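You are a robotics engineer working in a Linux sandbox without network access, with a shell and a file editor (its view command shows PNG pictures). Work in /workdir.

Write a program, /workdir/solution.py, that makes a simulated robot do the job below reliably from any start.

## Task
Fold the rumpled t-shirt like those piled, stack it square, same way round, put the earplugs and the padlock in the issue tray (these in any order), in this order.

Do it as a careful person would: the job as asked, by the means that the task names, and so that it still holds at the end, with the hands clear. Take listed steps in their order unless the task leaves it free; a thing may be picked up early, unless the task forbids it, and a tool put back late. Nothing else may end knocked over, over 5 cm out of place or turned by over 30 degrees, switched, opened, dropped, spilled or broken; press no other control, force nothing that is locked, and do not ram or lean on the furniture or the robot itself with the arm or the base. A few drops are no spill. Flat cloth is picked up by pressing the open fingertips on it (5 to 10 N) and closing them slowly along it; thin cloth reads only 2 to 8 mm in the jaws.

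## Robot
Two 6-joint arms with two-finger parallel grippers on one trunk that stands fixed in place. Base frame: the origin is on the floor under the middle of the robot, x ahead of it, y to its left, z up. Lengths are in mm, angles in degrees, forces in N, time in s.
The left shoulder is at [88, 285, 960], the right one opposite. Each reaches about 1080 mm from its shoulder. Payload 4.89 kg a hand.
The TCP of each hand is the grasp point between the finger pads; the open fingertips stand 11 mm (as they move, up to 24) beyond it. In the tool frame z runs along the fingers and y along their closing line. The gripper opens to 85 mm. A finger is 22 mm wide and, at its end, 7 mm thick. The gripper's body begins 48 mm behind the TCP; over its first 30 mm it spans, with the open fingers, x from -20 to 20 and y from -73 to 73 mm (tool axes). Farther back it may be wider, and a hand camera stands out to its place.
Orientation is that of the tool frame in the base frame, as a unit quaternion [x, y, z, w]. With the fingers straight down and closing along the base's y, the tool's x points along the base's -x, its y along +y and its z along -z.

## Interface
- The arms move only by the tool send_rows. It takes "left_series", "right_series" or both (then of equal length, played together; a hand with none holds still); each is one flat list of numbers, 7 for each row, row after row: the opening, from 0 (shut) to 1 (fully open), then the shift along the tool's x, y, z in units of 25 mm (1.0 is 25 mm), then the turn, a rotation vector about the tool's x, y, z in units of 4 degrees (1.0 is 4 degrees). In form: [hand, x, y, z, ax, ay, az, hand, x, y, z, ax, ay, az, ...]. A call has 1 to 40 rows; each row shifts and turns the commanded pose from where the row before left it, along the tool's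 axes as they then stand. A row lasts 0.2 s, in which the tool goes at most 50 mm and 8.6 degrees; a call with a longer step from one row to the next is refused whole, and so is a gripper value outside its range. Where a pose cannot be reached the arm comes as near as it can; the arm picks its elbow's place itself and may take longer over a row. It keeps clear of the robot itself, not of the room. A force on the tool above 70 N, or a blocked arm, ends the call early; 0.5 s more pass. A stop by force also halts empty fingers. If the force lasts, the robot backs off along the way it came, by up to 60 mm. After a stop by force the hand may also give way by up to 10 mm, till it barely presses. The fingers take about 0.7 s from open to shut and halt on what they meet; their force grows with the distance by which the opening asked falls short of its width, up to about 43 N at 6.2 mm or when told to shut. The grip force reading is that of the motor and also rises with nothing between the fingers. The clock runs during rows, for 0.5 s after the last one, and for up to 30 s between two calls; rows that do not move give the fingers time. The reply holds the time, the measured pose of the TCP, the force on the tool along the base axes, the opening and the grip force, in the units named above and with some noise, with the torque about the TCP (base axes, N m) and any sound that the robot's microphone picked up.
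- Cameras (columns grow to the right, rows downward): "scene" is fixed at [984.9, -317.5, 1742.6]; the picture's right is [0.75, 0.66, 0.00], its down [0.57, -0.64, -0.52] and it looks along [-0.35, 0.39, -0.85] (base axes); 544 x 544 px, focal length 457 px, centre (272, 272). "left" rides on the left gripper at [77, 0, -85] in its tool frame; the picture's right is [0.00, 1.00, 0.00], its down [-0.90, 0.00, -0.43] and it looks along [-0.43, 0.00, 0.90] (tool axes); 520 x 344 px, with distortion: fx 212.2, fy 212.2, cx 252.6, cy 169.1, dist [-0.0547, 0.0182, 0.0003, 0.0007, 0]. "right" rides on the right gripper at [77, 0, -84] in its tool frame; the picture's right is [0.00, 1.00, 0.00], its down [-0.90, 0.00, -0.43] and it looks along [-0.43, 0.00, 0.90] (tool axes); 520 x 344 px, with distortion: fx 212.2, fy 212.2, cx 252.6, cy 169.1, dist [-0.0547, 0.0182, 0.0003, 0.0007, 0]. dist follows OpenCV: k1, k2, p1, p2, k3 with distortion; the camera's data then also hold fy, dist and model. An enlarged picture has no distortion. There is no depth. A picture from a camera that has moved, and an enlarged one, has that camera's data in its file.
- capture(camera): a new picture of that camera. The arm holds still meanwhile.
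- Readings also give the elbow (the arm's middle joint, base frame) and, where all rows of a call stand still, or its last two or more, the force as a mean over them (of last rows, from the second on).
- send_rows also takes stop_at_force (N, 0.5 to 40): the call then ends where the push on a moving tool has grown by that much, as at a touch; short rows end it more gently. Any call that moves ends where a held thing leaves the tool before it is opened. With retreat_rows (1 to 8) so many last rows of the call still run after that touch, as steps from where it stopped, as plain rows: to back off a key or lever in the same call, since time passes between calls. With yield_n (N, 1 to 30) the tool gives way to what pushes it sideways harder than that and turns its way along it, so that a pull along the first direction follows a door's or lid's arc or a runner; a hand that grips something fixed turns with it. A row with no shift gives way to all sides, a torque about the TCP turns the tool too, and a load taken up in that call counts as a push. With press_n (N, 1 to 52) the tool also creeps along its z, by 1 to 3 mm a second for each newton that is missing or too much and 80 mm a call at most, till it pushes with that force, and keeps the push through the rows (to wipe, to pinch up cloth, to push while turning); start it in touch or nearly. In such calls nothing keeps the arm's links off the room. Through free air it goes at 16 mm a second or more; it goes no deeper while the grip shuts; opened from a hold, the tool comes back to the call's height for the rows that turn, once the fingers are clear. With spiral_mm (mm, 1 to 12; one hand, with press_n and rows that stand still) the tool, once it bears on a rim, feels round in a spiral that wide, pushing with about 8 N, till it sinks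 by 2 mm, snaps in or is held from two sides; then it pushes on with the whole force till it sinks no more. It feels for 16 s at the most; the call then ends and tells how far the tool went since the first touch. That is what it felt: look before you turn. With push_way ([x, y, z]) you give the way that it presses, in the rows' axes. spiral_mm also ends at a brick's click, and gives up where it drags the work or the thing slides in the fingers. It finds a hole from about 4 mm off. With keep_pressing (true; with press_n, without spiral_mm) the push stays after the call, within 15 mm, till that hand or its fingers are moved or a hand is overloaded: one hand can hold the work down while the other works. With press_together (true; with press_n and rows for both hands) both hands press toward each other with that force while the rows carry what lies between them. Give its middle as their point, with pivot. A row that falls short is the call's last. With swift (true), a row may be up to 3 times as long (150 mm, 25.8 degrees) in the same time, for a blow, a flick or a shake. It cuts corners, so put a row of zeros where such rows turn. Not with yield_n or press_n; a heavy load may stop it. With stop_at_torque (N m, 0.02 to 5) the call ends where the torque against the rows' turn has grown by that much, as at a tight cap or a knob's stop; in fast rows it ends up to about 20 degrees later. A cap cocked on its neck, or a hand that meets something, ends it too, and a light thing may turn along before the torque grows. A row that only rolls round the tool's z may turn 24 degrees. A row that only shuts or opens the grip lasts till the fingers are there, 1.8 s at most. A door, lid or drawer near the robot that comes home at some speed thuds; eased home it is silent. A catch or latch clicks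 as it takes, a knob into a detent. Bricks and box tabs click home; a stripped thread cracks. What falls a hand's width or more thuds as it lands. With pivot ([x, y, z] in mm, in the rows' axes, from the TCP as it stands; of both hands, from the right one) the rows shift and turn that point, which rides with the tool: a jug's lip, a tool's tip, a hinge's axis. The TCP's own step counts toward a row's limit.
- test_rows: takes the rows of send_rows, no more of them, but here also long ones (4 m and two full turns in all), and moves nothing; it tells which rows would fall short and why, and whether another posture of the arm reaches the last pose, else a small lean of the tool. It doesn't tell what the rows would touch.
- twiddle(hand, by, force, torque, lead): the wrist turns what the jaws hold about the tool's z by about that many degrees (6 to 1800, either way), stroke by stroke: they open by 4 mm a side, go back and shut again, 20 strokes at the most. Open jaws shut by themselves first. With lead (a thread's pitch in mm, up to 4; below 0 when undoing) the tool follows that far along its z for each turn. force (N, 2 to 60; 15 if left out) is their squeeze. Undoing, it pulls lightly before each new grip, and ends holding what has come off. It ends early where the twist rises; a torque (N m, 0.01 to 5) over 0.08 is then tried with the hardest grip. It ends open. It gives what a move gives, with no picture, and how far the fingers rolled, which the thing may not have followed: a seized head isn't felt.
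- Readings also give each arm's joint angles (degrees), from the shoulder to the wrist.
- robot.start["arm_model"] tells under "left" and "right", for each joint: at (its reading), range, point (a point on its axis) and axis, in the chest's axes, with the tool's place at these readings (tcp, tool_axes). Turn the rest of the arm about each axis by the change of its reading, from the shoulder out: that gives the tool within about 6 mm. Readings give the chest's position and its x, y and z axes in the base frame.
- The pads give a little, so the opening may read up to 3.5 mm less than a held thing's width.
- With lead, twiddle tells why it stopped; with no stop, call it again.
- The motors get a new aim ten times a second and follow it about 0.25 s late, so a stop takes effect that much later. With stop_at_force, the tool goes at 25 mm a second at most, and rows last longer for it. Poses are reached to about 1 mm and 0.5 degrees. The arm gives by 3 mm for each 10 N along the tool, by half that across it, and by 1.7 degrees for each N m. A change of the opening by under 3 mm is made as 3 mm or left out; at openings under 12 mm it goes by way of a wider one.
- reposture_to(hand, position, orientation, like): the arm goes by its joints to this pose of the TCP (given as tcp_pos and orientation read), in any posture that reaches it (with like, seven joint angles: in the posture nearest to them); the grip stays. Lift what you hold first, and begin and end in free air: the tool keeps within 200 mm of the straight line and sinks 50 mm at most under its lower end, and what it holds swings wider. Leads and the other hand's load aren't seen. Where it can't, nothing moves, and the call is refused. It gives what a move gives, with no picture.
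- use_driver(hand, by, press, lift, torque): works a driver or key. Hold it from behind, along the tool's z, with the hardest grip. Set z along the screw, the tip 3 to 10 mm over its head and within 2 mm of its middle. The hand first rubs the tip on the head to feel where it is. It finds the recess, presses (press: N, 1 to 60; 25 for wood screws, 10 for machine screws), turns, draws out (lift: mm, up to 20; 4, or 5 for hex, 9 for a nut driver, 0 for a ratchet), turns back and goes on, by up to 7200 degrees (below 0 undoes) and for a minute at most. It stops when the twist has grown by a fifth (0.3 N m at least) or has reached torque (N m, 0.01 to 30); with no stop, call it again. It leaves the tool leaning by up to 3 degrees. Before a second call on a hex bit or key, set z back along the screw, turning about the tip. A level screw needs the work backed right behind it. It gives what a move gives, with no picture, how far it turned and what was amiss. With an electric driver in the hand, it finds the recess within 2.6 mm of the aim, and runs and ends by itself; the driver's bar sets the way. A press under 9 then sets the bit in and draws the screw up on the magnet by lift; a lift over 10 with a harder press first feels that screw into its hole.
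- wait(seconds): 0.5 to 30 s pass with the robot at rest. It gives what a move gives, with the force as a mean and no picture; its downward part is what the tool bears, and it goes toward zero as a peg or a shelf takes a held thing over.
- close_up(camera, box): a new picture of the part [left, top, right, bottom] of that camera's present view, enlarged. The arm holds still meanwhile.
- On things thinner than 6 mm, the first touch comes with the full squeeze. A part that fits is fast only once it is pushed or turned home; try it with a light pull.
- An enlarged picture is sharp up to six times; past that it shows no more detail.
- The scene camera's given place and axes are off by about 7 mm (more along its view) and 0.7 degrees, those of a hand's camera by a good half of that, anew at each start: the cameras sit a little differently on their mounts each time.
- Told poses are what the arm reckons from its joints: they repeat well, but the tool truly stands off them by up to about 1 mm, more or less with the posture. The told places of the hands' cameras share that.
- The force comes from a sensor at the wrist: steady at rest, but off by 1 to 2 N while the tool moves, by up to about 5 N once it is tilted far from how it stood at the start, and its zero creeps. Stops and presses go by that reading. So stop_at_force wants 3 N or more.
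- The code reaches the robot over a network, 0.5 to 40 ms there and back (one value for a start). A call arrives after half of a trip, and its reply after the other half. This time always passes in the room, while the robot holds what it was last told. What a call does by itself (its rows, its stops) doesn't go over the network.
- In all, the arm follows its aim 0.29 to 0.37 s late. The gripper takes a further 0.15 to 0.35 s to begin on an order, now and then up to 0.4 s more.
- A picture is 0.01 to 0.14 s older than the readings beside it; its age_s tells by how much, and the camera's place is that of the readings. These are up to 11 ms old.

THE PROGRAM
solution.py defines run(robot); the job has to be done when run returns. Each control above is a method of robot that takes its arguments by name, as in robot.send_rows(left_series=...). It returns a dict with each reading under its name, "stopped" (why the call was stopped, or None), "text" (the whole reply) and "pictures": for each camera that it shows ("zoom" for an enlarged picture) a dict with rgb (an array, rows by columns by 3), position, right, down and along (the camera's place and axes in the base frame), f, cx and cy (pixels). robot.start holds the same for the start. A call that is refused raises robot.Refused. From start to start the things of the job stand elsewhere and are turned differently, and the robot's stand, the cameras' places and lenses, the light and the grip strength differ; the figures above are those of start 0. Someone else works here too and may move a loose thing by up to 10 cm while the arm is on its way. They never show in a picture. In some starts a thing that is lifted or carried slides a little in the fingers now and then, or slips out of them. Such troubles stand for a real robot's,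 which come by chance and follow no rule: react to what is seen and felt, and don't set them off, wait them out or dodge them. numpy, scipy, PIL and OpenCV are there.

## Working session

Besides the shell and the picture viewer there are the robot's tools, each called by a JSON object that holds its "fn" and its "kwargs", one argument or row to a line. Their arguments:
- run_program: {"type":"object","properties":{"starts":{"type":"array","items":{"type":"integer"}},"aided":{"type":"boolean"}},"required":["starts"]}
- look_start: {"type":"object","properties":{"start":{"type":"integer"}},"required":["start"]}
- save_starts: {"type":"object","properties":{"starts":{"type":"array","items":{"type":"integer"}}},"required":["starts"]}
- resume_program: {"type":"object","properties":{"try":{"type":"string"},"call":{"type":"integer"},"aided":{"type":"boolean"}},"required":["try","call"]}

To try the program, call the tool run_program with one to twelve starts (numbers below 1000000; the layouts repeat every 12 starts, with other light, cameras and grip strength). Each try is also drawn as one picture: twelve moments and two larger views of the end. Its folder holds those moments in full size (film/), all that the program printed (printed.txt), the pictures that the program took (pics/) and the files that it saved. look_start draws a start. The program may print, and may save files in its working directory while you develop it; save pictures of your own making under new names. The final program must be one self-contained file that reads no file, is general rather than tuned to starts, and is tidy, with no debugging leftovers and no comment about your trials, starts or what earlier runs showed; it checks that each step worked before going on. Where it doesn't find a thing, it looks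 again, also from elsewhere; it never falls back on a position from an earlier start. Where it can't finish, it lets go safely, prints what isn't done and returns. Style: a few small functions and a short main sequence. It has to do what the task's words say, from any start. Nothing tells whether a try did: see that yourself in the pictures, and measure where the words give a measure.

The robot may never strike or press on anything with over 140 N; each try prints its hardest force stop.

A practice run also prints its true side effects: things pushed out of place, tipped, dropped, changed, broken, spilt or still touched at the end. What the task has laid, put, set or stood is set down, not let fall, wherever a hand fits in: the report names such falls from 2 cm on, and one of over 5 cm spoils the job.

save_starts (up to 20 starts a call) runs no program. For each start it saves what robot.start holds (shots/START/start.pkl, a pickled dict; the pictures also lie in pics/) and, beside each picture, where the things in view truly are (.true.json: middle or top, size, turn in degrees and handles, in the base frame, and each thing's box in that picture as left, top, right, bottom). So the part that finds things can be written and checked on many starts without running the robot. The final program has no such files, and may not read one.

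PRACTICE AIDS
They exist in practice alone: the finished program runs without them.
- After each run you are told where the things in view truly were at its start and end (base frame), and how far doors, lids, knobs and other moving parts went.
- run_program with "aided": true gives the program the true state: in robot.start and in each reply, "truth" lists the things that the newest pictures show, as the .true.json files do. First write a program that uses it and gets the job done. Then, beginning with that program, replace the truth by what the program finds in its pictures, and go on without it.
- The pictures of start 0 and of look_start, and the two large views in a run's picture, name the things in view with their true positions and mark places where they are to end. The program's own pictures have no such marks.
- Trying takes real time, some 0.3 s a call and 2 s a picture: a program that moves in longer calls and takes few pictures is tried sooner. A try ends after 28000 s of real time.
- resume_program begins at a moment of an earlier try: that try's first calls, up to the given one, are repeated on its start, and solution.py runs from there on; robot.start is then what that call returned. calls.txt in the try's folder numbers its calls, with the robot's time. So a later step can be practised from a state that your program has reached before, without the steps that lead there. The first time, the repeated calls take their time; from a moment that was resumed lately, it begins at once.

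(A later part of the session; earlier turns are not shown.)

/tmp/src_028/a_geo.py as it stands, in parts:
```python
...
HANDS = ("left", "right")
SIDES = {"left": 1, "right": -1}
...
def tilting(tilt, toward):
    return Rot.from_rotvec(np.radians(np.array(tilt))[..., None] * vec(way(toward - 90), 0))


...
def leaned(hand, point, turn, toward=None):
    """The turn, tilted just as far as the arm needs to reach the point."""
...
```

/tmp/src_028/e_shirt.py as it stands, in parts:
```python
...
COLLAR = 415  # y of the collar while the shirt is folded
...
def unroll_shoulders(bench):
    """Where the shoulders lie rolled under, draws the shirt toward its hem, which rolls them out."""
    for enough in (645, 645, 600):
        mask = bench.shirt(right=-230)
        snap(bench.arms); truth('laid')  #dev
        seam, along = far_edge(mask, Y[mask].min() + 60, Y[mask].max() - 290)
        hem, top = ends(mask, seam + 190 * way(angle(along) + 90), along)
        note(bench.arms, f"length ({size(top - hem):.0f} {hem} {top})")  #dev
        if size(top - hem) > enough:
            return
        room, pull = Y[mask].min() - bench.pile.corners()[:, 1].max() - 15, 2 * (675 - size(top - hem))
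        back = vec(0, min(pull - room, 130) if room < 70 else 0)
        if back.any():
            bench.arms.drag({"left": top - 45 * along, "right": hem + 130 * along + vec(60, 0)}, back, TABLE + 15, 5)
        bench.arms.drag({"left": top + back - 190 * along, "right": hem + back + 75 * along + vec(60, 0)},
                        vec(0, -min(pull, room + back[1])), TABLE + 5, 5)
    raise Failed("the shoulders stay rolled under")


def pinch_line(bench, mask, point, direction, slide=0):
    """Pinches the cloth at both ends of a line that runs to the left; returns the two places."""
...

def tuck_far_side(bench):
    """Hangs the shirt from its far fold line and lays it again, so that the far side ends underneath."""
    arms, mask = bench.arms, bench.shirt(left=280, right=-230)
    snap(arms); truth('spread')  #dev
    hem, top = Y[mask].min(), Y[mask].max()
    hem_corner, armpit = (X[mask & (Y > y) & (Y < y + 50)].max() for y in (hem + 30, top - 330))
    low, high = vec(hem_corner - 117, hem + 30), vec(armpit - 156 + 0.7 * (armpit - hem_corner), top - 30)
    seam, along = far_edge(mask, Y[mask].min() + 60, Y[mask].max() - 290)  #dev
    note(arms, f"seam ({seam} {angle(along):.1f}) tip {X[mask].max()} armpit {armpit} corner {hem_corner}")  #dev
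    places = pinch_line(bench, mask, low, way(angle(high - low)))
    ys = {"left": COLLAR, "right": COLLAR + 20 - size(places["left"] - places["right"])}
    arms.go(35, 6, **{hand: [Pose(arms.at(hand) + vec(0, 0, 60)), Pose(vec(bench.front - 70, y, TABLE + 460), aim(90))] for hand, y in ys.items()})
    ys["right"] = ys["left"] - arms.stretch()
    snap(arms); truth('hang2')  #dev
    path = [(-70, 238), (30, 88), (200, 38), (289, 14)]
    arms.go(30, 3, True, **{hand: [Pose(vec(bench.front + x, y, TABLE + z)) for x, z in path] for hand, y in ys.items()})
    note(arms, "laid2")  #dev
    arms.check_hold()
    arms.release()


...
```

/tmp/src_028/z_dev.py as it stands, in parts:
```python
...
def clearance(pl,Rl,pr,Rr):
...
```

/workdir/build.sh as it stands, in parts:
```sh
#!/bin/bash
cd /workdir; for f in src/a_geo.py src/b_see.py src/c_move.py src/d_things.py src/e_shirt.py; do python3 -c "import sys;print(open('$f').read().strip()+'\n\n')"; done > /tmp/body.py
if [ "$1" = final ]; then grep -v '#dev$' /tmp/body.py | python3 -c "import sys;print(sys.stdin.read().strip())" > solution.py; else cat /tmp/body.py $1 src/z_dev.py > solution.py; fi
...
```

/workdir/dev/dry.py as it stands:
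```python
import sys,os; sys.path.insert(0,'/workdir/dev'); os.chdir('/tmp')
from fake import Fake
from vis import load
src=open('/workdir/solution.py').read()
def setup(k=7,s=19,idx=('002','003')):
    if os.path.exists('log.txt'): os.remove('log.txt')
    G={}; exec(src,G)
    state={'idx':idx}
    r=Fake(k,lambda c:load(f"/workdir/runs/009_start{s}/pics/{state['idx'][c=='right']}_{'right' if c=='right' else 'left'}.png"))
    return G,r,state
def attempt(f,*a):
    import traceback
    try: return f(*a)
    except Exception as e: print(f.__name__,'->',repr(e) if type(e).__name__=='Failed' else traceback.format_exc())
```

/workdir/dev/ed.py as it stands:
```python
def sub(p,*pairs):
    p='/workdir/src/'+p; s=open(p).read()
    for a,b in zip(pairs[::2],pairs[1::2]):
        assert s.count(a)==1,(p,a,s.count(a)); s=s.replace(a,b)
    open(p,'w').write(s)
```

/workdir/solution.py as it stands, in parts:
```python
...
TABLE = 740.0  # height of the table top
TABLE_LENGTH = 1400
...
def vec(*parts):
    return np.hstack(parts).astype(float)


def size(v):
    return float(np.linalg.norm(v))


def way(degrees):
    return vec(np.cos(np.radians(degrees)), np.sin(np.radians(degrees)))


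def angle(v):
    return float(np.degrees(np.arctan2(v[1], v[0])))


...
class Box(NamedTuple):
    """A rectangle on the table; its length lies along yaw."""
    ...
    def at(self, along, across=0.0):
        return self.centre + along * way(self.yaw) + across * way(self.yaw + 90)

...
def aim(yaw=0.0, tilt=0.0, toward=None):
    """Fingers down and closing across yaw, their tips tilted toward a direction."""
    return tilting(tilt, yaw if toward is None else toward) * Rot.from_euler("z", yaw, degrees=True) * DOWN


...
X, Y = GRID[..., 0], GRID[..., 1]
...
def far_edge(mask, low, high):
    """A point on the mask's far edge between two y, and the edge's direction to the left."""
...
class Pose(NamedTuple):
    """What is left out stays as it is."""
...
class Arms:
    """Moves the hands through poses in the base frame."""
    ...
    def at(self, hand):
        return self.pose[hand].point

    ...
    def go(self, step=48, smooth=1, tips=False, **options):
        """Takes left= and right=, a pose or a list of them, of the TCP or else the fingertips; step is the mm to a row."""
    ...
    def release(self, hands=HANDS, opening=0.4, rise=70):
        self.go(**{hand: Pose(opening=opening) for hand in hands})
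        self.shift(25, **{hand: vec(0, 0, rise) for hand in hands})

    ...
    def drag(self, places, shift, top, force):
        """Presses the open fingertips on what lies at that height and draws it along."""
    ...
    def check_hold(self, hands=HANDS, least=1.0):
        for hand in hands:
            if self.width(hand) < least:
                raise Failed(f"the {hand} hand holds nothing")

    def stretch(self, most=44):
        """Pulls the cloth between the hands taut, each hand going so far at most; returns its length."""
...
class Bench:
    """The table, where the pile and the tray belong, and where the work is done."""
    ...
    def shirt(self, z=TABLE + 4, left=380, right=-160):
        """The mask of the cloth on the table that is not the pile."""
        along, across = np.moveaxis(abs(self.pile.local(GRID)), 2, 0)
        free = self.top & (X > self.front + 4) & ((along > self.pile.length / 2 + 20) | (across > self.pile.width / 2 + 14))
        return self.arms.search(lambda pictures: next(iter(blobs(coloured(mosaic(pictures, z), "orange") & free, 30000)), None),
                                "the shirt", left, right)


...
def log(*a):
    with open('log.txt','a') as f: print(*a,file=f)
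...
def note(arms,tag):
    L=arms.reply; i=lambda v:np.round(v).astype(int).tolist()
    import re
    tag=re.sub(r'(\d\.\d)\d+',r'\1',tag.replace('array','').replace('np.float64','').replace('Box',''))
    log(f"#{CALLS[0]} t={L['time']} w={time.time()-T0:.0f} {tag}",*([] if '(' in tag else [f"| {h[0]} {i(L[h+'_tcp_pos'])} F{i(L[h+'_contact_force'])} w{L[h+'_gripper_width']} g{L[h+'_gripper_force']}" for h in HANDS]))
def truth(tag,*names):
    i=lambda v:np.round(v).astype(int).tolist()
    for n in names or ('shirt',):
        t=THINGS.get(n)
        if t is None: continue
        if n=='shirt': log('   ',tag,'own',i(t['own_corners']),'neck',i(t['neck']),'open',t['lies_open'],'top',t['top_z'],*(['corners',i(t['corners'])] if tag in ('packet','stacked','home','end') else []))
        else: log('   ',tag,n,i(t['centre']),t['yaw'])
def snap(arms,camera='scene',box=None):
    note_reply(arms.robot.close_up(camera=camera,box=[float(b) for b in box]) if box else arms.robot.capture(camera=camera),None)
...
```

```bash
cd /workdir && python3 - <<'E'
import cv2,numpy as np,glob
ims=[cv2.imread(f'runs/028_start141/pics/{n}') for n in ('111_left.png','121_left.png','135_left.png','178_left.png')]
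ims=[cv2.resize(i[20:300,130:440],None,fx=2.6,fy=2.6,interpolation=cv2.INTER_CUBIC) for i in ims]
cv2.imwrite('pics/t.png',np.vstack([np.hstack(ims[:2]),np.hstack(ims[2:])]))
E
ls runs/028_start141/film; sed -n '100,116p' runs/028_start141/calls.txt
```

```text
00_0s.png
01_24s.png
02_47s.png
03_77s.png
04_103s.png
05_131s.png
06_153s.png
07_189s.png
08_227s.png
09_282s.png
10_353s.png
11_420s.png
100 153.2 s capture
101 153.3 s capture
102 156.5 s send_rows
103 158.9 s send_rows
104 161.4 s send_rows
105 164.5 s send_rows
106 166.4 s send_rows
107 168.3 s send_rows
108 170.3 s send_rows
109 173.4 s send_rows
110 177.3 s send_rows
111 177.4 s capture
112 177.4 s capture
113 177.6 s capture
114 180.7 s send_rows
115 183.2 s send_rows
116 185.6 s send_rows
```

View /workdir/pics/t.png

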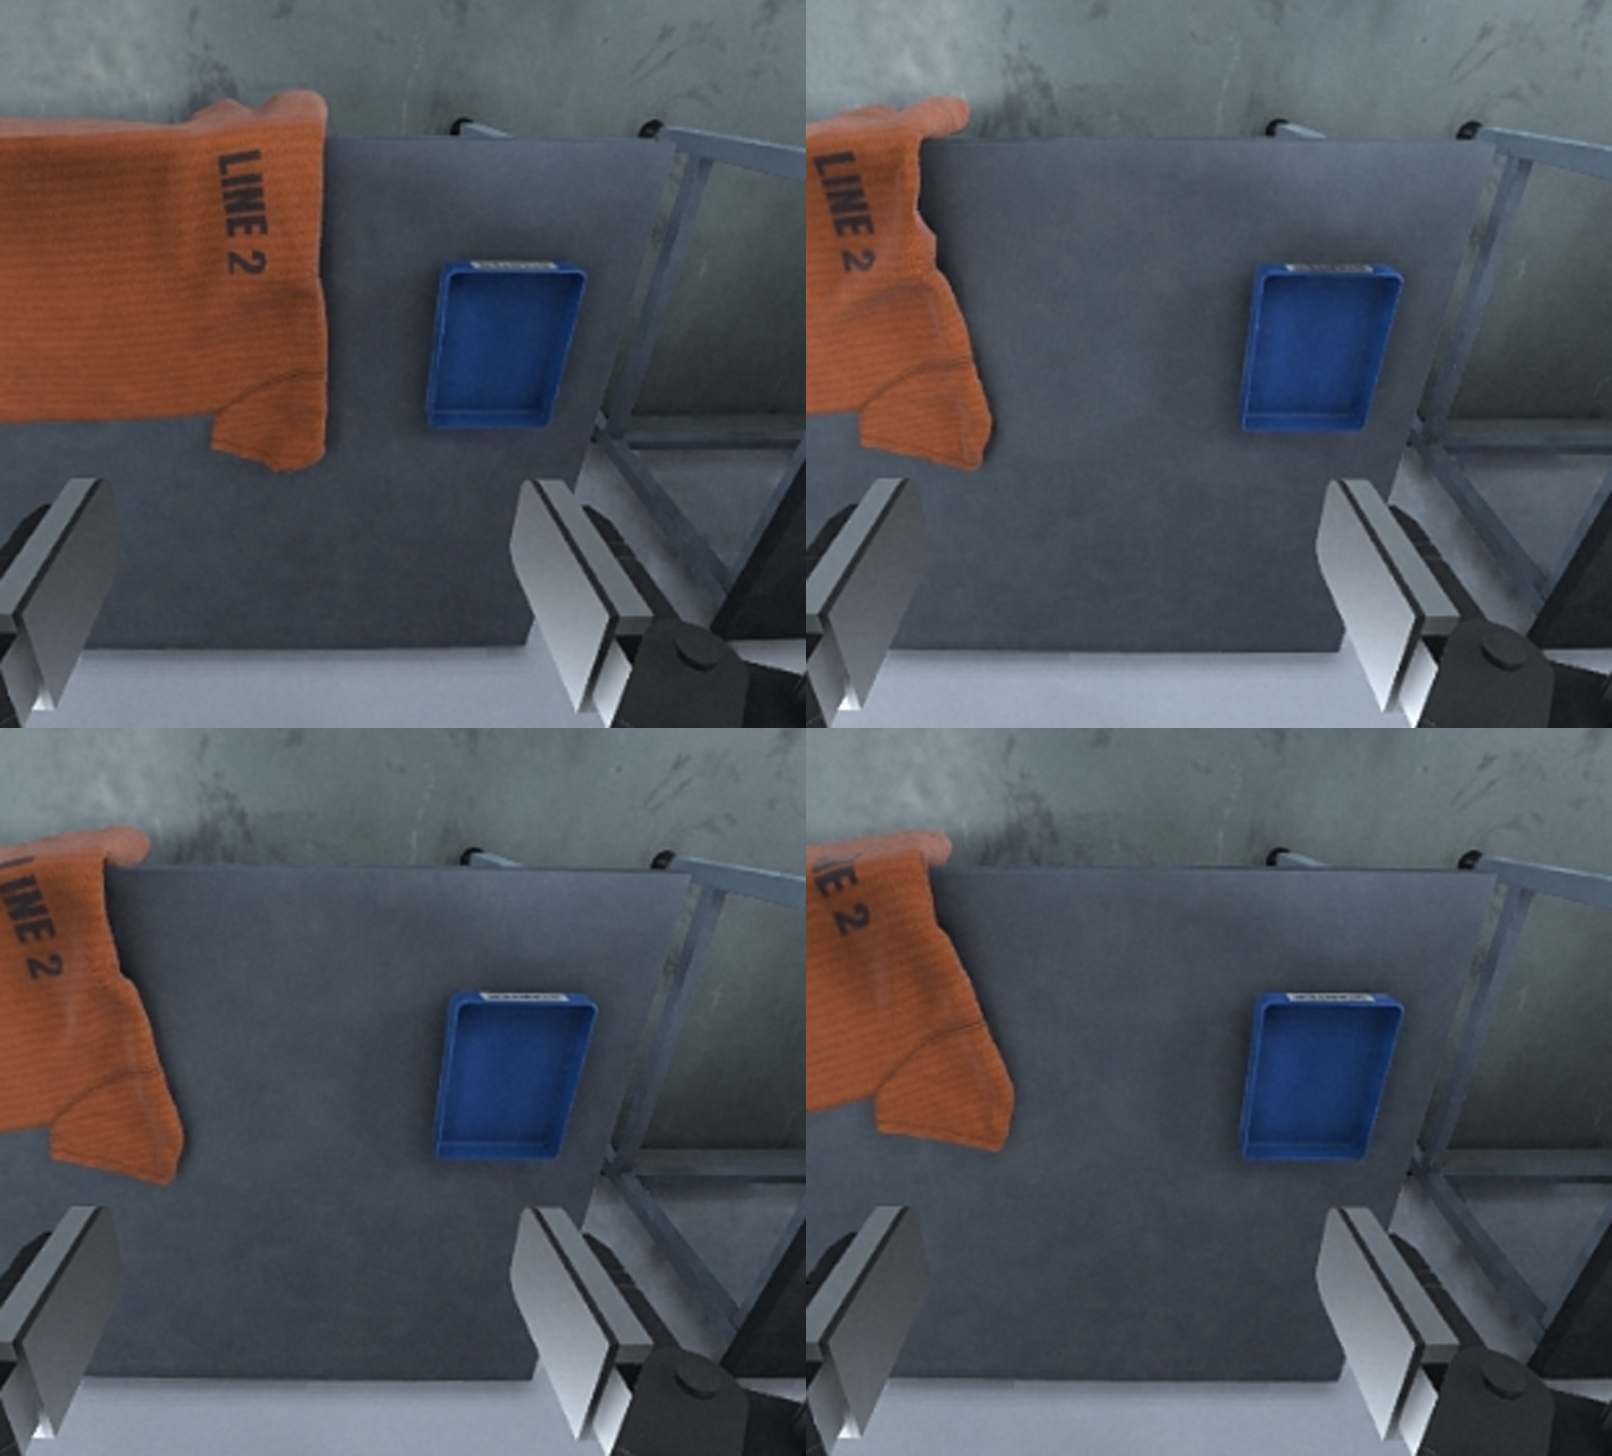

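```bash
cd /workdir && cat build.sh; sed -n '88,96p' runs/028_start141/calls.txt; cat dev/ed.py; python3 - <<'E'
import sys; sys.path.insert(0,'dev'); from ed import sub
sub('e_shirt.py','"left": top + back - 190 * along','"left": top + back - 235 * along')
E
./build.sh; cat >> solution.py <<'E'
def run(robot):
    arms=Arms(robot); b=Bench.__new__(Bench); b.arms=arms
    b.front,b.end,b.hem=668.,-648.,-160.
    b.pile=b.pile_home=Box(vec(975,-579),9.7,362,292); b.pile_edge=TABLE+24
    b.top=(X > b.front - 10) & (X < 1300) & (Y > b.end - 130) & (Y < b.end + TABLE_LENGTH + 30)
    try: unroll_shoulders(b)
    except Exception: log(traceback.format_exc())
E
```

```text
#!/bin/bash
cd /workdir; for f in src/a_geo.py src/b_see.py src/c_move.py src/d_things.py src/e_shirt.py; do python3 -c "import sys;print(open('$f').read().strip()+'\n\n')"; done > /tmp/body.py
if [ "$1" = final ]; then grep -v '#dev$' /tmp/body.py | python3 -c "import sys;print(sys.stdin.read().strip())" > solution.py; else cat /tmp/body.py $1 src/z_dev.py > solution.py; fi
python3 -m py_compile solution.py && wc -l solution.py
88 132.9 s send_rows
89 134.8 s send_rows
90 137.5 s send_rows
91 137.6 s capture
92 137.6 s capture
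93 137.8 s capture
94 140.9 s send_rows
95 143.0 s send_rows
96 145.1 s send_rows
def sub(p,*pairs):
    p='/workdir/src/'+p; s=open(p).read()
    for a,b in zip(pairs[::2],pairs[1::2]):
        assert s.count(a)==1,(p,a,s.count(a)); s=s.replace(a,b)
    open(p,'w').write(s)
933 solution.py
```

{"fn": "resume_program", "kwargs": {
  "try": "028_start141",
  "call": 93,
  "aided": true
}}

```text
start 141: the program ran to its end; ended at 200 s after 32 calls; force stops 0; side effects: shirt pile was pushed out of place; work shirt is still touched; picture: runs/029_start141/film.png
truly, at the start (base frame, mm): rumpled orange t-shirt middle [886.0, 98.0, 759.0], its own corners (two of the hem, then the upper outer ends) [[816.0, 242.0, 743.0], [876.0, 39.0, 755.0], [863.0, 165.0, 741.0], [908.0, 330.0, 741.0]], the middle of its top edge [940.0, 176.0, 742.0], 25% lying open; earplugs middle [723.0, -282.0, 751.0], turned -74.0 degrees; issue tray top [895.0, 442.0, 744.0], turned -113.0 degrees; padlock middle [725.0, -446.0, 750.0], turned -173.0 degrees; issue tray middle [895.0, 442.0, 757.0], turned -113.0 degrees
truly, at the end (base frame, mm): rumpled orange t-shirt middle [765.0, -37.0, 692.0], its own corners (two of the hem, then the upper outer ends) [[670.0, -387.0, 597.0], [1009.0, -353.0, 742.0], [1009.0, 213.0, 742.0], [654.0, 94.0, 422.0]], the middle of its top edge [699.0, 87.0, 742.0], 57% lying open; earplugs middle [704.0, -480.0, 751.0], turned -180.0 degrees; issue tray top [894.0, 595.0, 744.0], turned -90.0 degrees; padlock middle [684.0, -551.0, 750.0], turned 90.0 degrees; folded orange t-shirt middle [977.0, -575.0, 769.0], turned -81.0 degrees; folded orange t-shirt middle [993.0, -572.0, 749.0], turned -84.0 degrees
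```

```bash
cd /workdir; cut -c1-200 runs/029_start141/log.txt; python3 - <<'E'
import cv2,numpy as np,glob
fs=sorted(glob.glob('runs/029_start141/pics/*_scene.png'))
print(fs)
ims=[cv2.resize(cv2.imread(f)[200:440,190:440],None,fx=2.4,fy=2.4,interpolation=cv2.INTER_CUBIC) for f in fs[-3:]]
cv2.imwrite('pics/t.png',np.hstack(ims))
E
```

```text
    laid own [[663, -132, 592], [1002, -158, 742], [1062, 375, 741], [646, 350, 468]] neck [722, 295, 742] open 0.58 top 778.0
#4 t=138.9 w=242 length (538 [ 821. -153.] [798. 385.])
#8 t=150.8 w=270 dragged | l [809, -85, 753] F[1, 2, 5] w85.4 g1.4 | r [878, -310, 753] F[0, 3, 5] w86.2 g0.5
    laid own [[665, -361, 592], [1004, -377, 742], [1056, 188, 750], [650, 122, 462]] neck [723, 85, 742] open 0.59 top 782.0
#12 t=154.8 w=280 length (558 [ 819. -384.] [785. 173.])
#16 t=166.2 w=316 dragged | l [791, 257, 753] F[0, -3, 4] w85.0 g0.7 | r [870, -126, 753] F[1, -3, 5] w86.2 g0.4
#20 t=175.3 w=349 dragged | l [800, -63, 752] F[0, 2, 6] w87.0 g1.6 | r [874, -311, 753] F[1, 3, 6] w86.6 g1.2
    laid own [[669, -385, 595], [1007, -373, 742], [1032, 195, 744], [655, 101, 437]] neck [709, 82, 743] open 0.58 top 779.0
#24 t=179.3 w=359 length (560 [ 822. -391.] [767. 167.])
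#28 t=190.6 w=400 dragged | l [772, 254, 754] F[0, -3, 4] w85.0 g0.5 | r [870, -132, 754] F[1, -2, 4] w85.4 g0.6
#32 t=199.5 w=431 dragged | l [792, -54, 753] F[1, 2, 5] w86.6 g1.3 | r [874, -301, 753] F[1, 3, 6] w86.2 g0.9
Traceback (most recent call last):
  File "solution.py", line 939, in run
    try: unroll_shoulders(b)
         ~~~~~~~~~~~~~~~~^^^
  File "solution.py", line 713, in unroll_shoulders
    raise Failed("the shoulders stay rolled under")
<run_path>.Failed: the shoulders stay rolled under

['runs/029_start141/pics/114_scene.png', 'runs/029_start141/pics/118_scene.png', 'runs/029_start141/pics/128_scene.png', 'runs/029_start141/pics/142_scene.png']
```

View /workdir/pics/t.png

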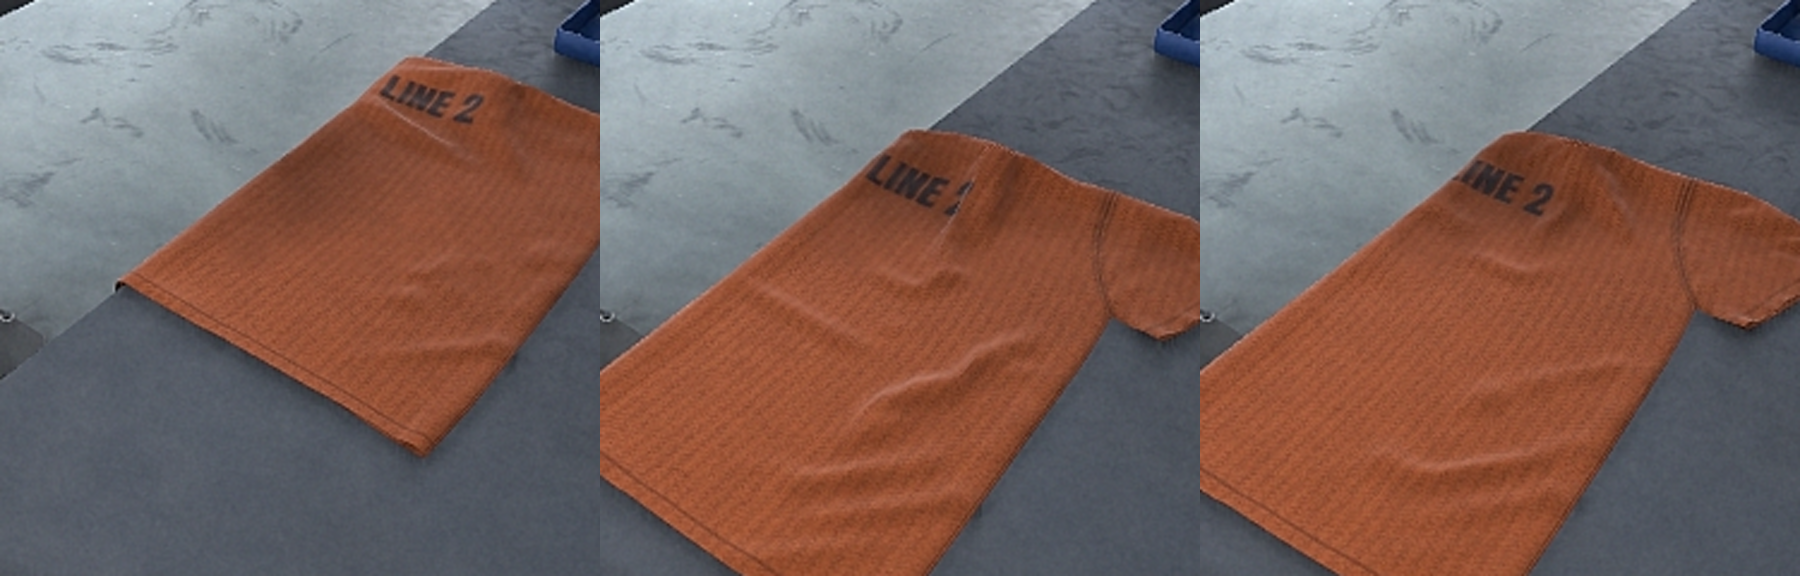

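```bash
cd /workdir && python3 - <<'E'
import sys; sys.path.insert(0,'dev'); from ed import sub
sub('e_shirt.py','"left": top + back - 235 * along','"left": top + back - 190 * along',
'''    hem, top = Y[mask].min(), Y[mask].max()
    hem_corner, armpit = (X[mask & (Y > y) & (Y < y + 50)].max() for y in (hem + 30, top - 330))
    low, high = vec(hem_corner - 117, hem + 30), vec(armpit - 156 + 0.7 * (armpit - hem_corner), top - 30)''',
'''    hem = Y[mask].min()
    top = max(Y[mask].max(), hem + 640)
    hem_corner, armpit = (X[mask & (Y > y) & (Y < y + 50)].max() for y in (hem + 30, top - 330))
    low, high = vec(hem_corner - 117, hem + 30), vec(armpit - 156 + 0.7 * (armpit - hem_corner), top - 30)''')
E
./build.sh; cat > /tmp/exp.py <<'E'
def run(robot):
    arms=Arms(robot); b=Bench.__new__(Bench); b.arms=arms
    b.front,b.end,b.hem=668.,-648.,-160.
    b.pile=b.pile_home=Box(vec(975,-579),9.7,362,292); b.pile_edge=TABLE+24
    b.top=(X > b.front - 10) & (X < 1300) & (Y > b.end - 130) & (Y < b.end + TABLE_LENGTH + 30)
    try:
        arms.drag({"left": vec(808,195), "right": vec(877,-78)}, vec(0,-225), TABLE + 5, 5)
        tuck_far_side(b)
        b.shirt(); snap(arms); truth('fold1')
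    except Exception: log(traceback.format_exc())
E
cat /tmp/exp.py >> solution.py
```

```text
934 solution.py
```

{"fn": "resume_program", "kwargs": {
  "try": "028_start141",
  "call": 93,
  "aided": true
}}

```text
start 141: the program ran to its end; ended at 190 s after 23 calls; force stops 0; side effects: shirt pile was pushed out of place; picture: runs/030_start141/film.png
truly, at the start (base frame, mm): rumpled orange t-shirt middle [886.0, 98.0, 759.0], its own corners (two of the hem, then the upper outer ends) [[816.0, 242.0, 743.0], [876.0, 39.0, 755.0], [863.0, 165.0, 741.0], [908.0, 330.0, 741.0]], the middle of its top edge [940.0, 176.0, 742.0], 25% lying open; earplugs middle [723.0, -282.0, 751.0], turned -74.0 degrees; issue tray top [895.0, 442.0, 744.0], turned -113.0 degrees; padlock middle [725.0, -446.0, 750.0], turned -173.0 degrees; issue tray middle [895.0, 442.0, 757.0], turned -113.0 degrees
truly, at the end (base frame, mm): rumpled orange t-shirt middle [814.0, 209.0, 735.0], its own corners (two of the hem, then the upper outer ends) [[649.0, -134.0, 694.0], [884.0, -145.0, 754.0], [775.0, 373.0, 747.0], [624.0, 384.0, 600.0]], the middle of its top edge [838.0, 360.0, 746.0], 56% lying open; earplugs middle [704.0, -480.0, 751.0], turned -180.0 degrees; issue tray top [894.0, 595.0, 744.0], turned -90.0 degrees; padlock middle [684.0, -551.0, 750.0], turned 90.0 degrees
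```

```bash
cd /workdir; cat > dev/sc.py <<'E'
import cv2,numpy as np,glob,sys
fs=sorted(glob.glob(f'/workdir/runs/{sys.argv[1]}/pics/*_scene.png'))[-int(sys.argv[2]):]
ims=[cv2.resize(cv2.imread(f)[60:460,120:480],None,fx=1.5,fy=1.5,interpolation=cv2.INTER_CUBIC) for f in fs]
cv2.imwrite('/workdir/pics/t.png',np.hstack(ims))
E
cut -c1-200 runs/030_start141/log.txt; python3 dev/sc.py 030_start141 3
```

```text
#4 t=149.4 w=31 dragged | l [808, -27, 753] F[1, 2, 5] w86.2 g1.1 | r [878, -302, 753] F[0, 3, 5] w86.2 g0.4
    spread own [[665, -350, 592], [1003, -369, 742], [1060, 196, 750], [649, 137, 463]] neck [724, 97, 742] open 0.59 top 781.0
#8 t=152.9 w=43 seam ([1000. -194.] 92.6) tip 1074.0 armpit 992.0 corner 1004.0
#8 t=152.9 w=43 line ([831. 196.] [ 890. -375.] 574)
#11 t=160.4 w=60 touch | l [835, 175, 768] F[1, 0, 2] w42.5 g0.2 | r [886, -340, 765] F[0, 0, 1] w42.5 g0.2
#12 t=166.1 w=91 shut | l [835, 175, 769] F[0, 0, 7] w5.1 g12.5 | r [887, -339, 767] F[1, 0, 7] w7.0 g4.6
#13 t=169.0 w=105 again | l [835, 175, 770] F[0, -1, 2] w4.7 g20.3 | r [887, -339, 768] F[1, 1, 2] w3.5 g19.3
#15 t=176.9 w=142 taut | l [597, 442, 1196] F[1, -3, -1] w4.7 g19.5 | r [598, -112, 1196] F[0, 3, 0] w3.5 g19.8
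    hang2 own [[588, -102, 820], [609, -129, 1076], [649, 405, 978], [560, 414, 718]] neck [601, 386, 1052] open 0.11 top 1190.0
#17 t=182.8 w=173 laid2 | l [959, 415, 779] F[-1, -4, 1] w4.7 g20.1 | r [952, -143, 777] F[0, 2, 0] w3.5 g19.5
    fold1 own [[649, -134, 694], [884, -145, 754], [775, 373, 747], [624, 384, 600]] neck [838, 360, 746] open 0.56 top 785.0
```

View /workdir/pics/t.png

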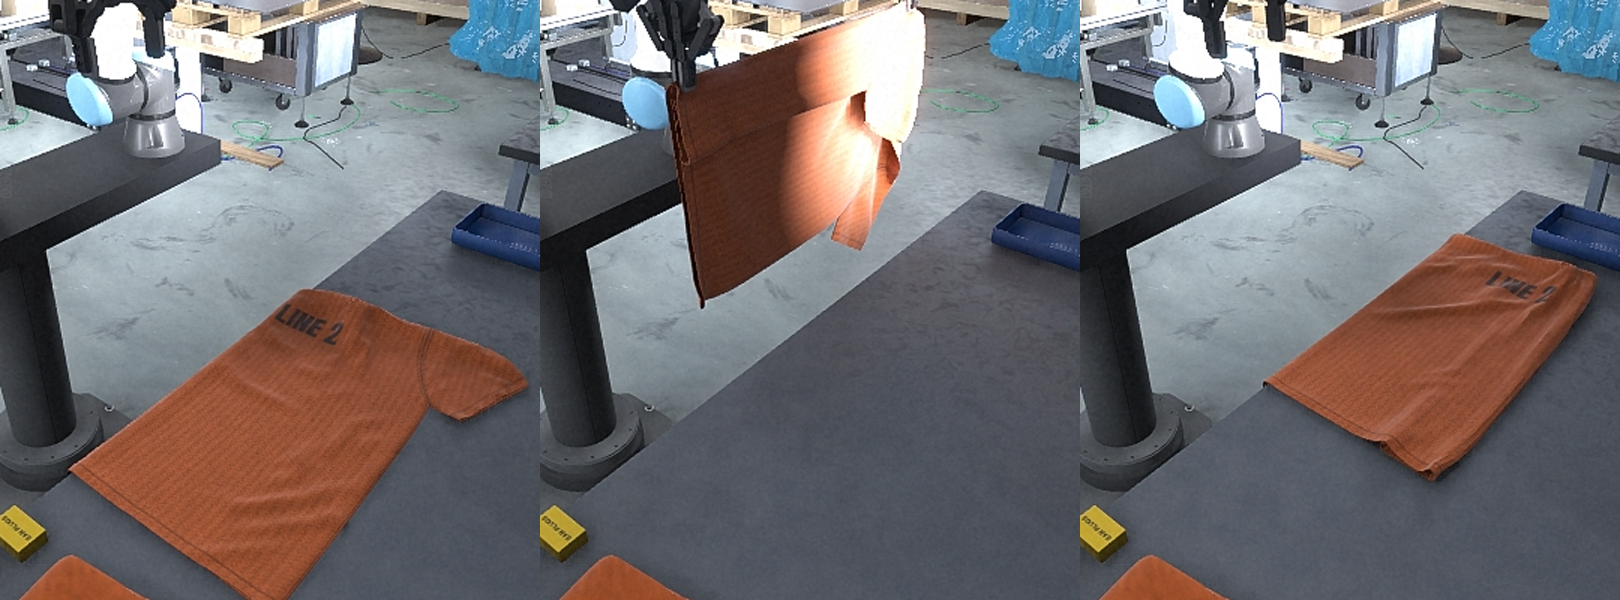

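```bash
cd /workdir && python3 - <<'E'
import sys; sys.path.insert(0,'dev'); from ed import sub
sub('e_shirt.py',
'''    hem = Y[mask].min()
    top = max(Y[mask].max(), hem + 640)
''','''    hem, top = Y[mask].min(), Y[mask].max()
''',
'''def tuck_far_side(bench):
    """Hangs the shirt from its far fold line and lays it again, so that the far side ends underneath."""
    arms, mask = bench.arms, bench.shirt(left=280, right=-230)
    snap(arms); truth('spread')  #dev
''','''def hang_and_lay(bench, mask, point, direction, depth):
    """Hangs the shirt from a line along it and draws that line so far onto the table; what lay beyond it ends underneath."""
    arms, places = bench.arms, pinch_line(bench, mask, point, direction)
    ys = {"left": COLLAR, "right": COLLAR + 20 - size(places["left"] - places["right"])}
    arms.go(35, 6, **{hand: [Pose(arms.at(hand) + vec(0, 0, 60)), Pose(vec(bench.front - 70, y, TABLE + 460), aim(90))] for hand, y in ys.items()})
    ys["right"] = ys["left"] - arms.stretch()
    snap(arms); truth('hang2')  #dev
    path = [(-70, 238), (30, 88), (200, 38), (depth, 14)]
    arms.go(30, 3, True, **{hand: [Pose(vec(bench.front + x, y, TABLE + z)) for x, z in path] for hand, y in ys.items()})
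    note(arms, "laid2")  #dev
    arms.check_hold()
    arms.release()


def tuck_far_side(bench):
    """Hangs the shirt from its far fold line and lays it again, so that the far side ends underneath."""
    arms, mask = bench.arms, bench.shirt(left=280, right=-230)
    snap(arms); truth('spread')  #dev
''',
'''    places = pinch_line(bench, mask, low, way(angle(high - low)))
    ys = {"left": COLLAR, "right": COLLAR + 20 - size(places["left"] - places["right"])}
    arms.go(35, 6, **{hand: [Pose(arms.at(hand) + vec(0, 0, 60)), Pose(vec(bench.front - 70, y, TABLE + 460), aim(90))] for hand, y in ys.items()})
    ys["right"] = ys["left"] - arms.stretch()
    snap(arms); truth('hang2')  #dev
    path = [(-70, 238), (30, 88), (200, 38), (289, 14)]
    arms.go(30, 3, True, **{hand: [Pose(vec(bench.front + x, y, TABLE + z)) for x, z in path] for hand, y in ys.items()})
    note(arms, "laid2")  #dev
    arms.check_hold()
    arms.release()
''','''    hang_and_lay(bench, mask, low, way(angle(high - low)), 289)
''')
E
./build.sh; cat > /tmp/exp.py <<'E'
def run(robot):
    arms=Arms(robot); b=Bench.__new__(Bench); b.arms=arms
    b.front,b.end,b.hem=668.,-648.,-160.
    b.pile=b.pile_home=Box(vec(975,-579),9.7,362,292); b.pile_edge=TABLE+24
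    b.top=(X > b.front - 10) & (X < 1300) & (Y > b.end - 130) & (Y < b.end + TABLE_LENGTH + 30)
    try:
        arms.drag({"left": vec(808,195), "right": vec(877,-78)}, vec(0,-225), TABLE + 5, 5)
        mask=b.shirt(right=-230)
        seam, along = far_edge(mask, Y[mask].min() + 60, Y[mask].max() - 290)
        hang_and_lay(b,mask,seam-vec(18,0),along,325)
        unroll_shoulders(b)
    except Exception: log(traceback.format_exc())
E
cat /tmp/exp.py >> solution.py
```

```text
938 solution.py
```

{"fn": "resume_program", "kwargs": {
  "try": "028_start141",
  "call": 93,
  "aided": true
}}

```text
start 141: the program ran to its end; ended at 193 s after 26 calls; force stops 0; side effects: shirt pile was pushed out of place; picture: runs/031_start141/film.png
truly, at the start (base frame, mm): rumpled orange t-shirt middle [886.0, 98.0, 759.0], its own corners (two of the hem, then the upper outer ends) [[816.0, 242.0, 743.0], [876.0, 39.0, 755.0], [863.0, 165.0, 741.0], [908.0, 330.0, 741.0]], the middle of its top edge [940.0, 176.0, 742.0], 25% lying open; earplugs middle [723.0, -282.0, 751.0], turned -74.0 degrees; issue tray top [895.0, 442.0, 744.0], turned -113.0 degrees; padlock middle [725.0, -446.0, 750.0], turned -173.0 degrees; issue tray middle [895.0, 442.0, 757.0], turned -113.0 degrees
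truly, at the end (base frame, mm): rumpled orange t-shirt middle [797.0, 190.0, 711.0], its own corners (two of the hem, then the upper outer ends) [[650.0, -171.0, 639.0], [1013.0, -149.0, 742.0], [936.0, 416.0, 741.0], [656.0, 318.0, 482.0]], the middle of its top edge [740.0, 484.0, 742.0], 65% lying open; earplugs middle [704.0, -480.0, 751.0], turned -180.0 degrees; issue tray top [894.0, 595.0, 744.0], turned -90.0 degrees; padlock middle [684.0, -551.0, 750.0], turned 90.0 degrees
```

```bash
cd /workdir; cut -c1-200 runs/031_start141/log.txt; python3 dev/sc.py 031_start141 4
```

```text
#4 t=149.4 w=33 dragged | l [809, -27, 753] F[1, 2, 5] w86.2 g0.5 | r [878, -301, 753] F[1, 2, 5] w86.2 g0.3
#7 t=153.1 w=43 line ([965. 214.] [ 989. -372.] 587)
#10 t=160.8 w=59 touch | l [963, 192, 770] F[1, 0, 1] w42.1 g0.1 | r [984, -341, 769] F[0, 0, 1] w42.9 g0.0
#11 t=163.5 w=72 shut | l [964, 192, 769] F[-1, 0, 6] w4.3 g20.0 | r [984, -340, 768] F[0, -1, 6] w2.0 g19.6
#15 t=169.9 w=103 touch | l [964, 192, 770] F[0, 0, 2] w4.3 g19.5 | r [983, -325, 768] F[0, 0, 0] w55.4 g0.0
#16 t=172.0 w=114 shut | l [964, 192, 770] F[0, 0, 2] w4.3 g19.7 | r [983, -325, 769] F[-1, 0, 6] w3.5 g19.6
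#18 t=180.2 w=157 taut | l [598, 445, 1199] F[1, -3, -1] w4.3 g19.9 | r [598, -104, 1195] F[0, 3, -1] w3.1 g19.9
    hang2 own [[586, -134, 723], [617, -147, 1168], [631, 438, 1105], [600, 361, 585]] neck [623, 481, 919] open 0.08 top 1187.0
#20 t=186.3 w=188 laid2 | l [990, 417, 776] F[-1, -4, 1] w4.3 g19.9 | r [986, -139, 776] F[-1, 4, 0] w3.1 g20.2
    laid own [[650, -171, 639], [1013, -149, 742], [936, 416, 741], [656, 318, 482]] neck [740, 484, 742] open 0.65 top 768.0
#26 t=193.2 w=202 length (669 [ 832. -168.] [808. 500.])
```

View /workdir/pics/t.png

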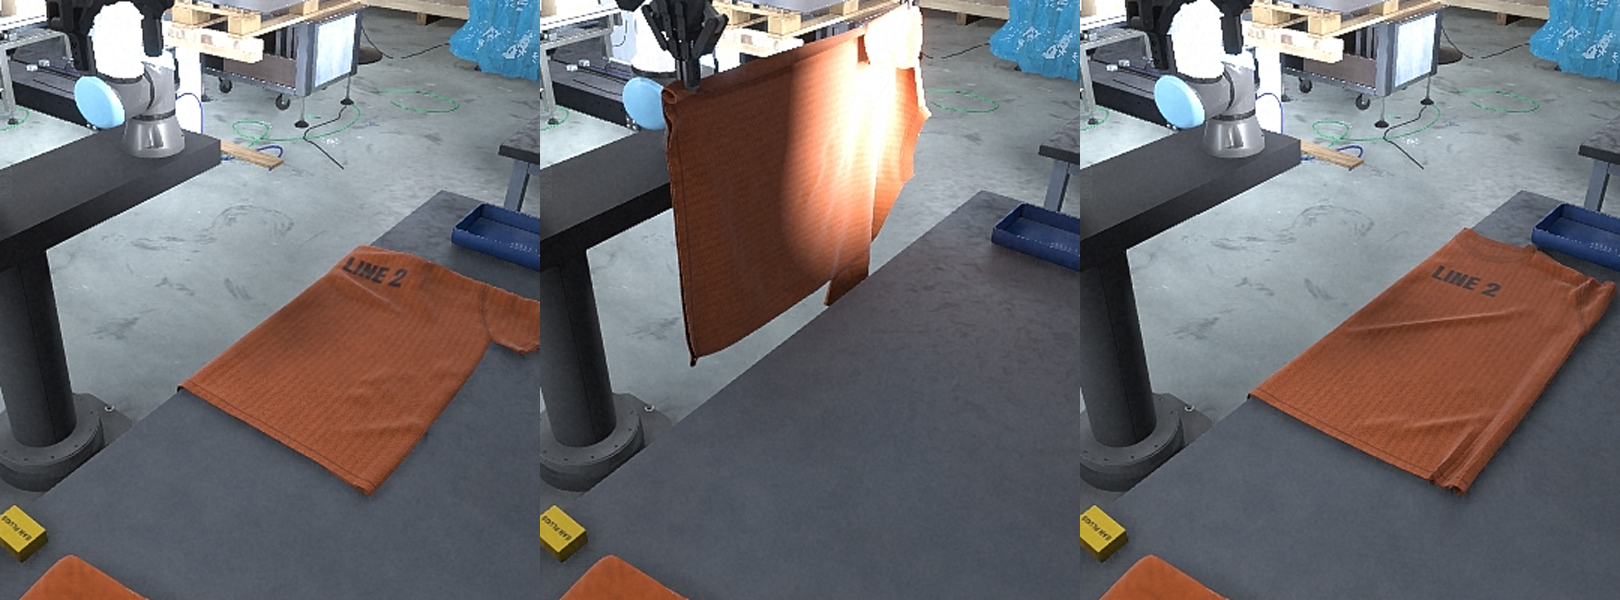

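```bash
cd /workdir && grep -h "CLOSE" runs/02[78]_*/log.txt | awk '{print $3}' | sort | uniq -c; for f in runs/02[78]_*/log.txt; do awk -v f=$f '/== \(/{s=$NF} /CLOSE/{ if ($2<26) print substr(f,6,12), s, $0}' $f; done | cut -c1-130 | head -40; grep -h " goal (centre" runs/02[5-8]_*/log.txt | grep -v tray | sed 's/.*centre=(\[//; s/\]).*yaw=/ /; s/, length.*//' | tr -d ',' | sort -k2 -n | awk 'NR<4||NR%8==0{printf "%s | ", $0} END{print $0}'
```

```text
      2 body/w2
      6 hand/upper
      9 w2/hand
027_start121 (stack)   CLOSE 20 body/w2 [744.  34. 778.] [949.  29. 748.]
027_start130 (tuck_lower_half)   CLOSE 25 w2/hand [940.  82. 748.] [741.  81. 800.]
028_start140 (return_pile)   CLOSE 19 hand/upper [ 565. -251.  890.] [ 944. -230.  890.]
028_start140 (return_pile)   CLOSE 23 hand/upper [ 565. -246.  892.] [ 944. -231.  890.]
028_start140 (return_pile)   CLOSE 23 hand/upper [ 565. -246.  892.] [ 944. -231.  890.]
028_start140 (return_pile)   CLOSE 19 hand/upper [ 565. -251.  890.] [ 944. -230.  890.]
028_start140 (return_pile)   CLOSE 22 hand/upper [ 565. -245.  892.] [ 944. -229.  890.]
028_start140 (return_pile)   CLOSE 22 hand/upper [ 565. -245.  892.] [ 944. -229.  890.]
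 753. -213. 93.2 |  827. -213. 88.4 |  784. -211. 89.1 |  729. -199. 89.8 |  807. -196. 93.8 |  750. -187. 91.3 |  849. -181. 89.5 |  843. -175. 88.6 |  823. -153. 88.1
```

```bash
cd /workdir && ./build.sh && cat > /tmp/g2.py <<'E'
import sys; sys.path.insert(0,'/workdir/dev')
from dry import *
G,r,st=setup(0,12); globals().update({k:G[k] for k in 'Box vec way tilting aim leaned SIDES HANDS TABLE Pose clearance skeleton np between'.split()})
def pose(box,hand,across,z,tl,tr,duck):
    ducking = duck * max(0, way(box.yaw)[1]) ** 2 * (hand == "left")
    point = vec(box.at(-28, SIDES[hand] * across), TABLE + z)
    return point,leaned(hand,point,tilting(ducking, -90) * aim(box.yaw - 90, tl if hand=='left' else tr, box.yaw - 90 * SIDES[hand]))
for c in [(753,-213,93.2),(729,-225,94),(729,-199,90),(827,-213,88),(849,-225,94)]:
    box=Box(vec(c[:2]),c[2],0,0); print(c)
    for tl,tr,duck in [(0,0,22),(14,14,22),(7,14,22),(0,14,22),(14,14,30),(10,10,28)]:
        print('  ',(tl,tr,duck),[round(clearance(*pose(box,'left',a,z,tl,tr,duck),*pose(box,'right',a,z,tl,tr,duck))[0]) for a,z in [(190,150),(190,110),(190,90),(190,33),(175,110),(175,33),(150,33)]])
E
python3 /tmp/g2.py
```

```text
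938 solution.py
(753, -213, 93.2)
   (0, 0, 22) [58, 61, 60, 62, 74, 84, 88]
   (14, 14, 22) [20, 22, 21, 28, 28, 32, 48]
   (7, 14, 22) [40, 41, 40, 43, 50, 50, 70]
   (0, 14, 22) [61, 63, 62, 65, 71, 74, 97]
   (14, 14, 30) [48, 54, 55, 65, 59, 68, 82]
   (10, 10, 28) [50, 54, 54, 62, 61, 66, 83]
(729, -225, 94)
   (0, 0, 22) [44, 50, 53, 62, 77, 88, 85]
   (14, 14, 22) [0, 0, 1, 11, 8, 17, 25]
   (7, 14, 22) [19, 17, 16, 22, 28, 32, 45]
   (0, 14, 22) [41, 39, 37, 41, 53, 54, 70]
   (14, 14, 30) [31, 35, 37, 49, 42, 55, 61]
   (10, 10, 28) [31, 33, 34, 44, 42, 51, 81]
(729, -199, 90)
   (0, 0, 22) [66, 73, 76, 84, 96, 106, 97]
   (14, 14, 22) [35, 37, 42, 47, 42, 51, 54]
   (7, 14, 22) [48, 48, 52, 54, 56, 61, 69]
   (0, 14, 22) [64, 64, 68, 68, 74, 78, 90]
   (14, 14, 30) [65, 70, 77, 85, 75, 89, 91]
   (10, 10, 28) [62, 65, 71, 77, 72, 82, 106]
(827, -213, 88)
   (0, 0, 22) [100, 103, 106, 109, 90, 93, 76]
   (14, 14, 22) [81, 80, 78, 78, 91, 87, 105]
   (7, 14, 22) [99, 99, 98, 98, 109, 109, 101]
   (0, 14, 22) [106, 109, 112, 115, 97, 103, 83]
   (14, 14, 30) [104, 106, 106, 110, 116, 119, 130]
   (10, 10, 28) [108, 109, 108, 110, 120, 120, 117]
(849, -225, 94)
   (0, 0, 22) [63, 66, 66, 69, 51, 54, 35]
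   (14, 14, 22) [63, 63, 62, 59, 77, 73, 72]
   (7, 14, 22) [80, 81, 80, 85, 69, 76, 56]
   (0, 14, 22) [66, 68, 71, 71, 54, 60, 39]
   (14, 14, 30) [86, 86, 85, 86, 91, 99, 83]
   (10, 10, 28) [89, 91, 91, 94, 81, 88, 71]
```

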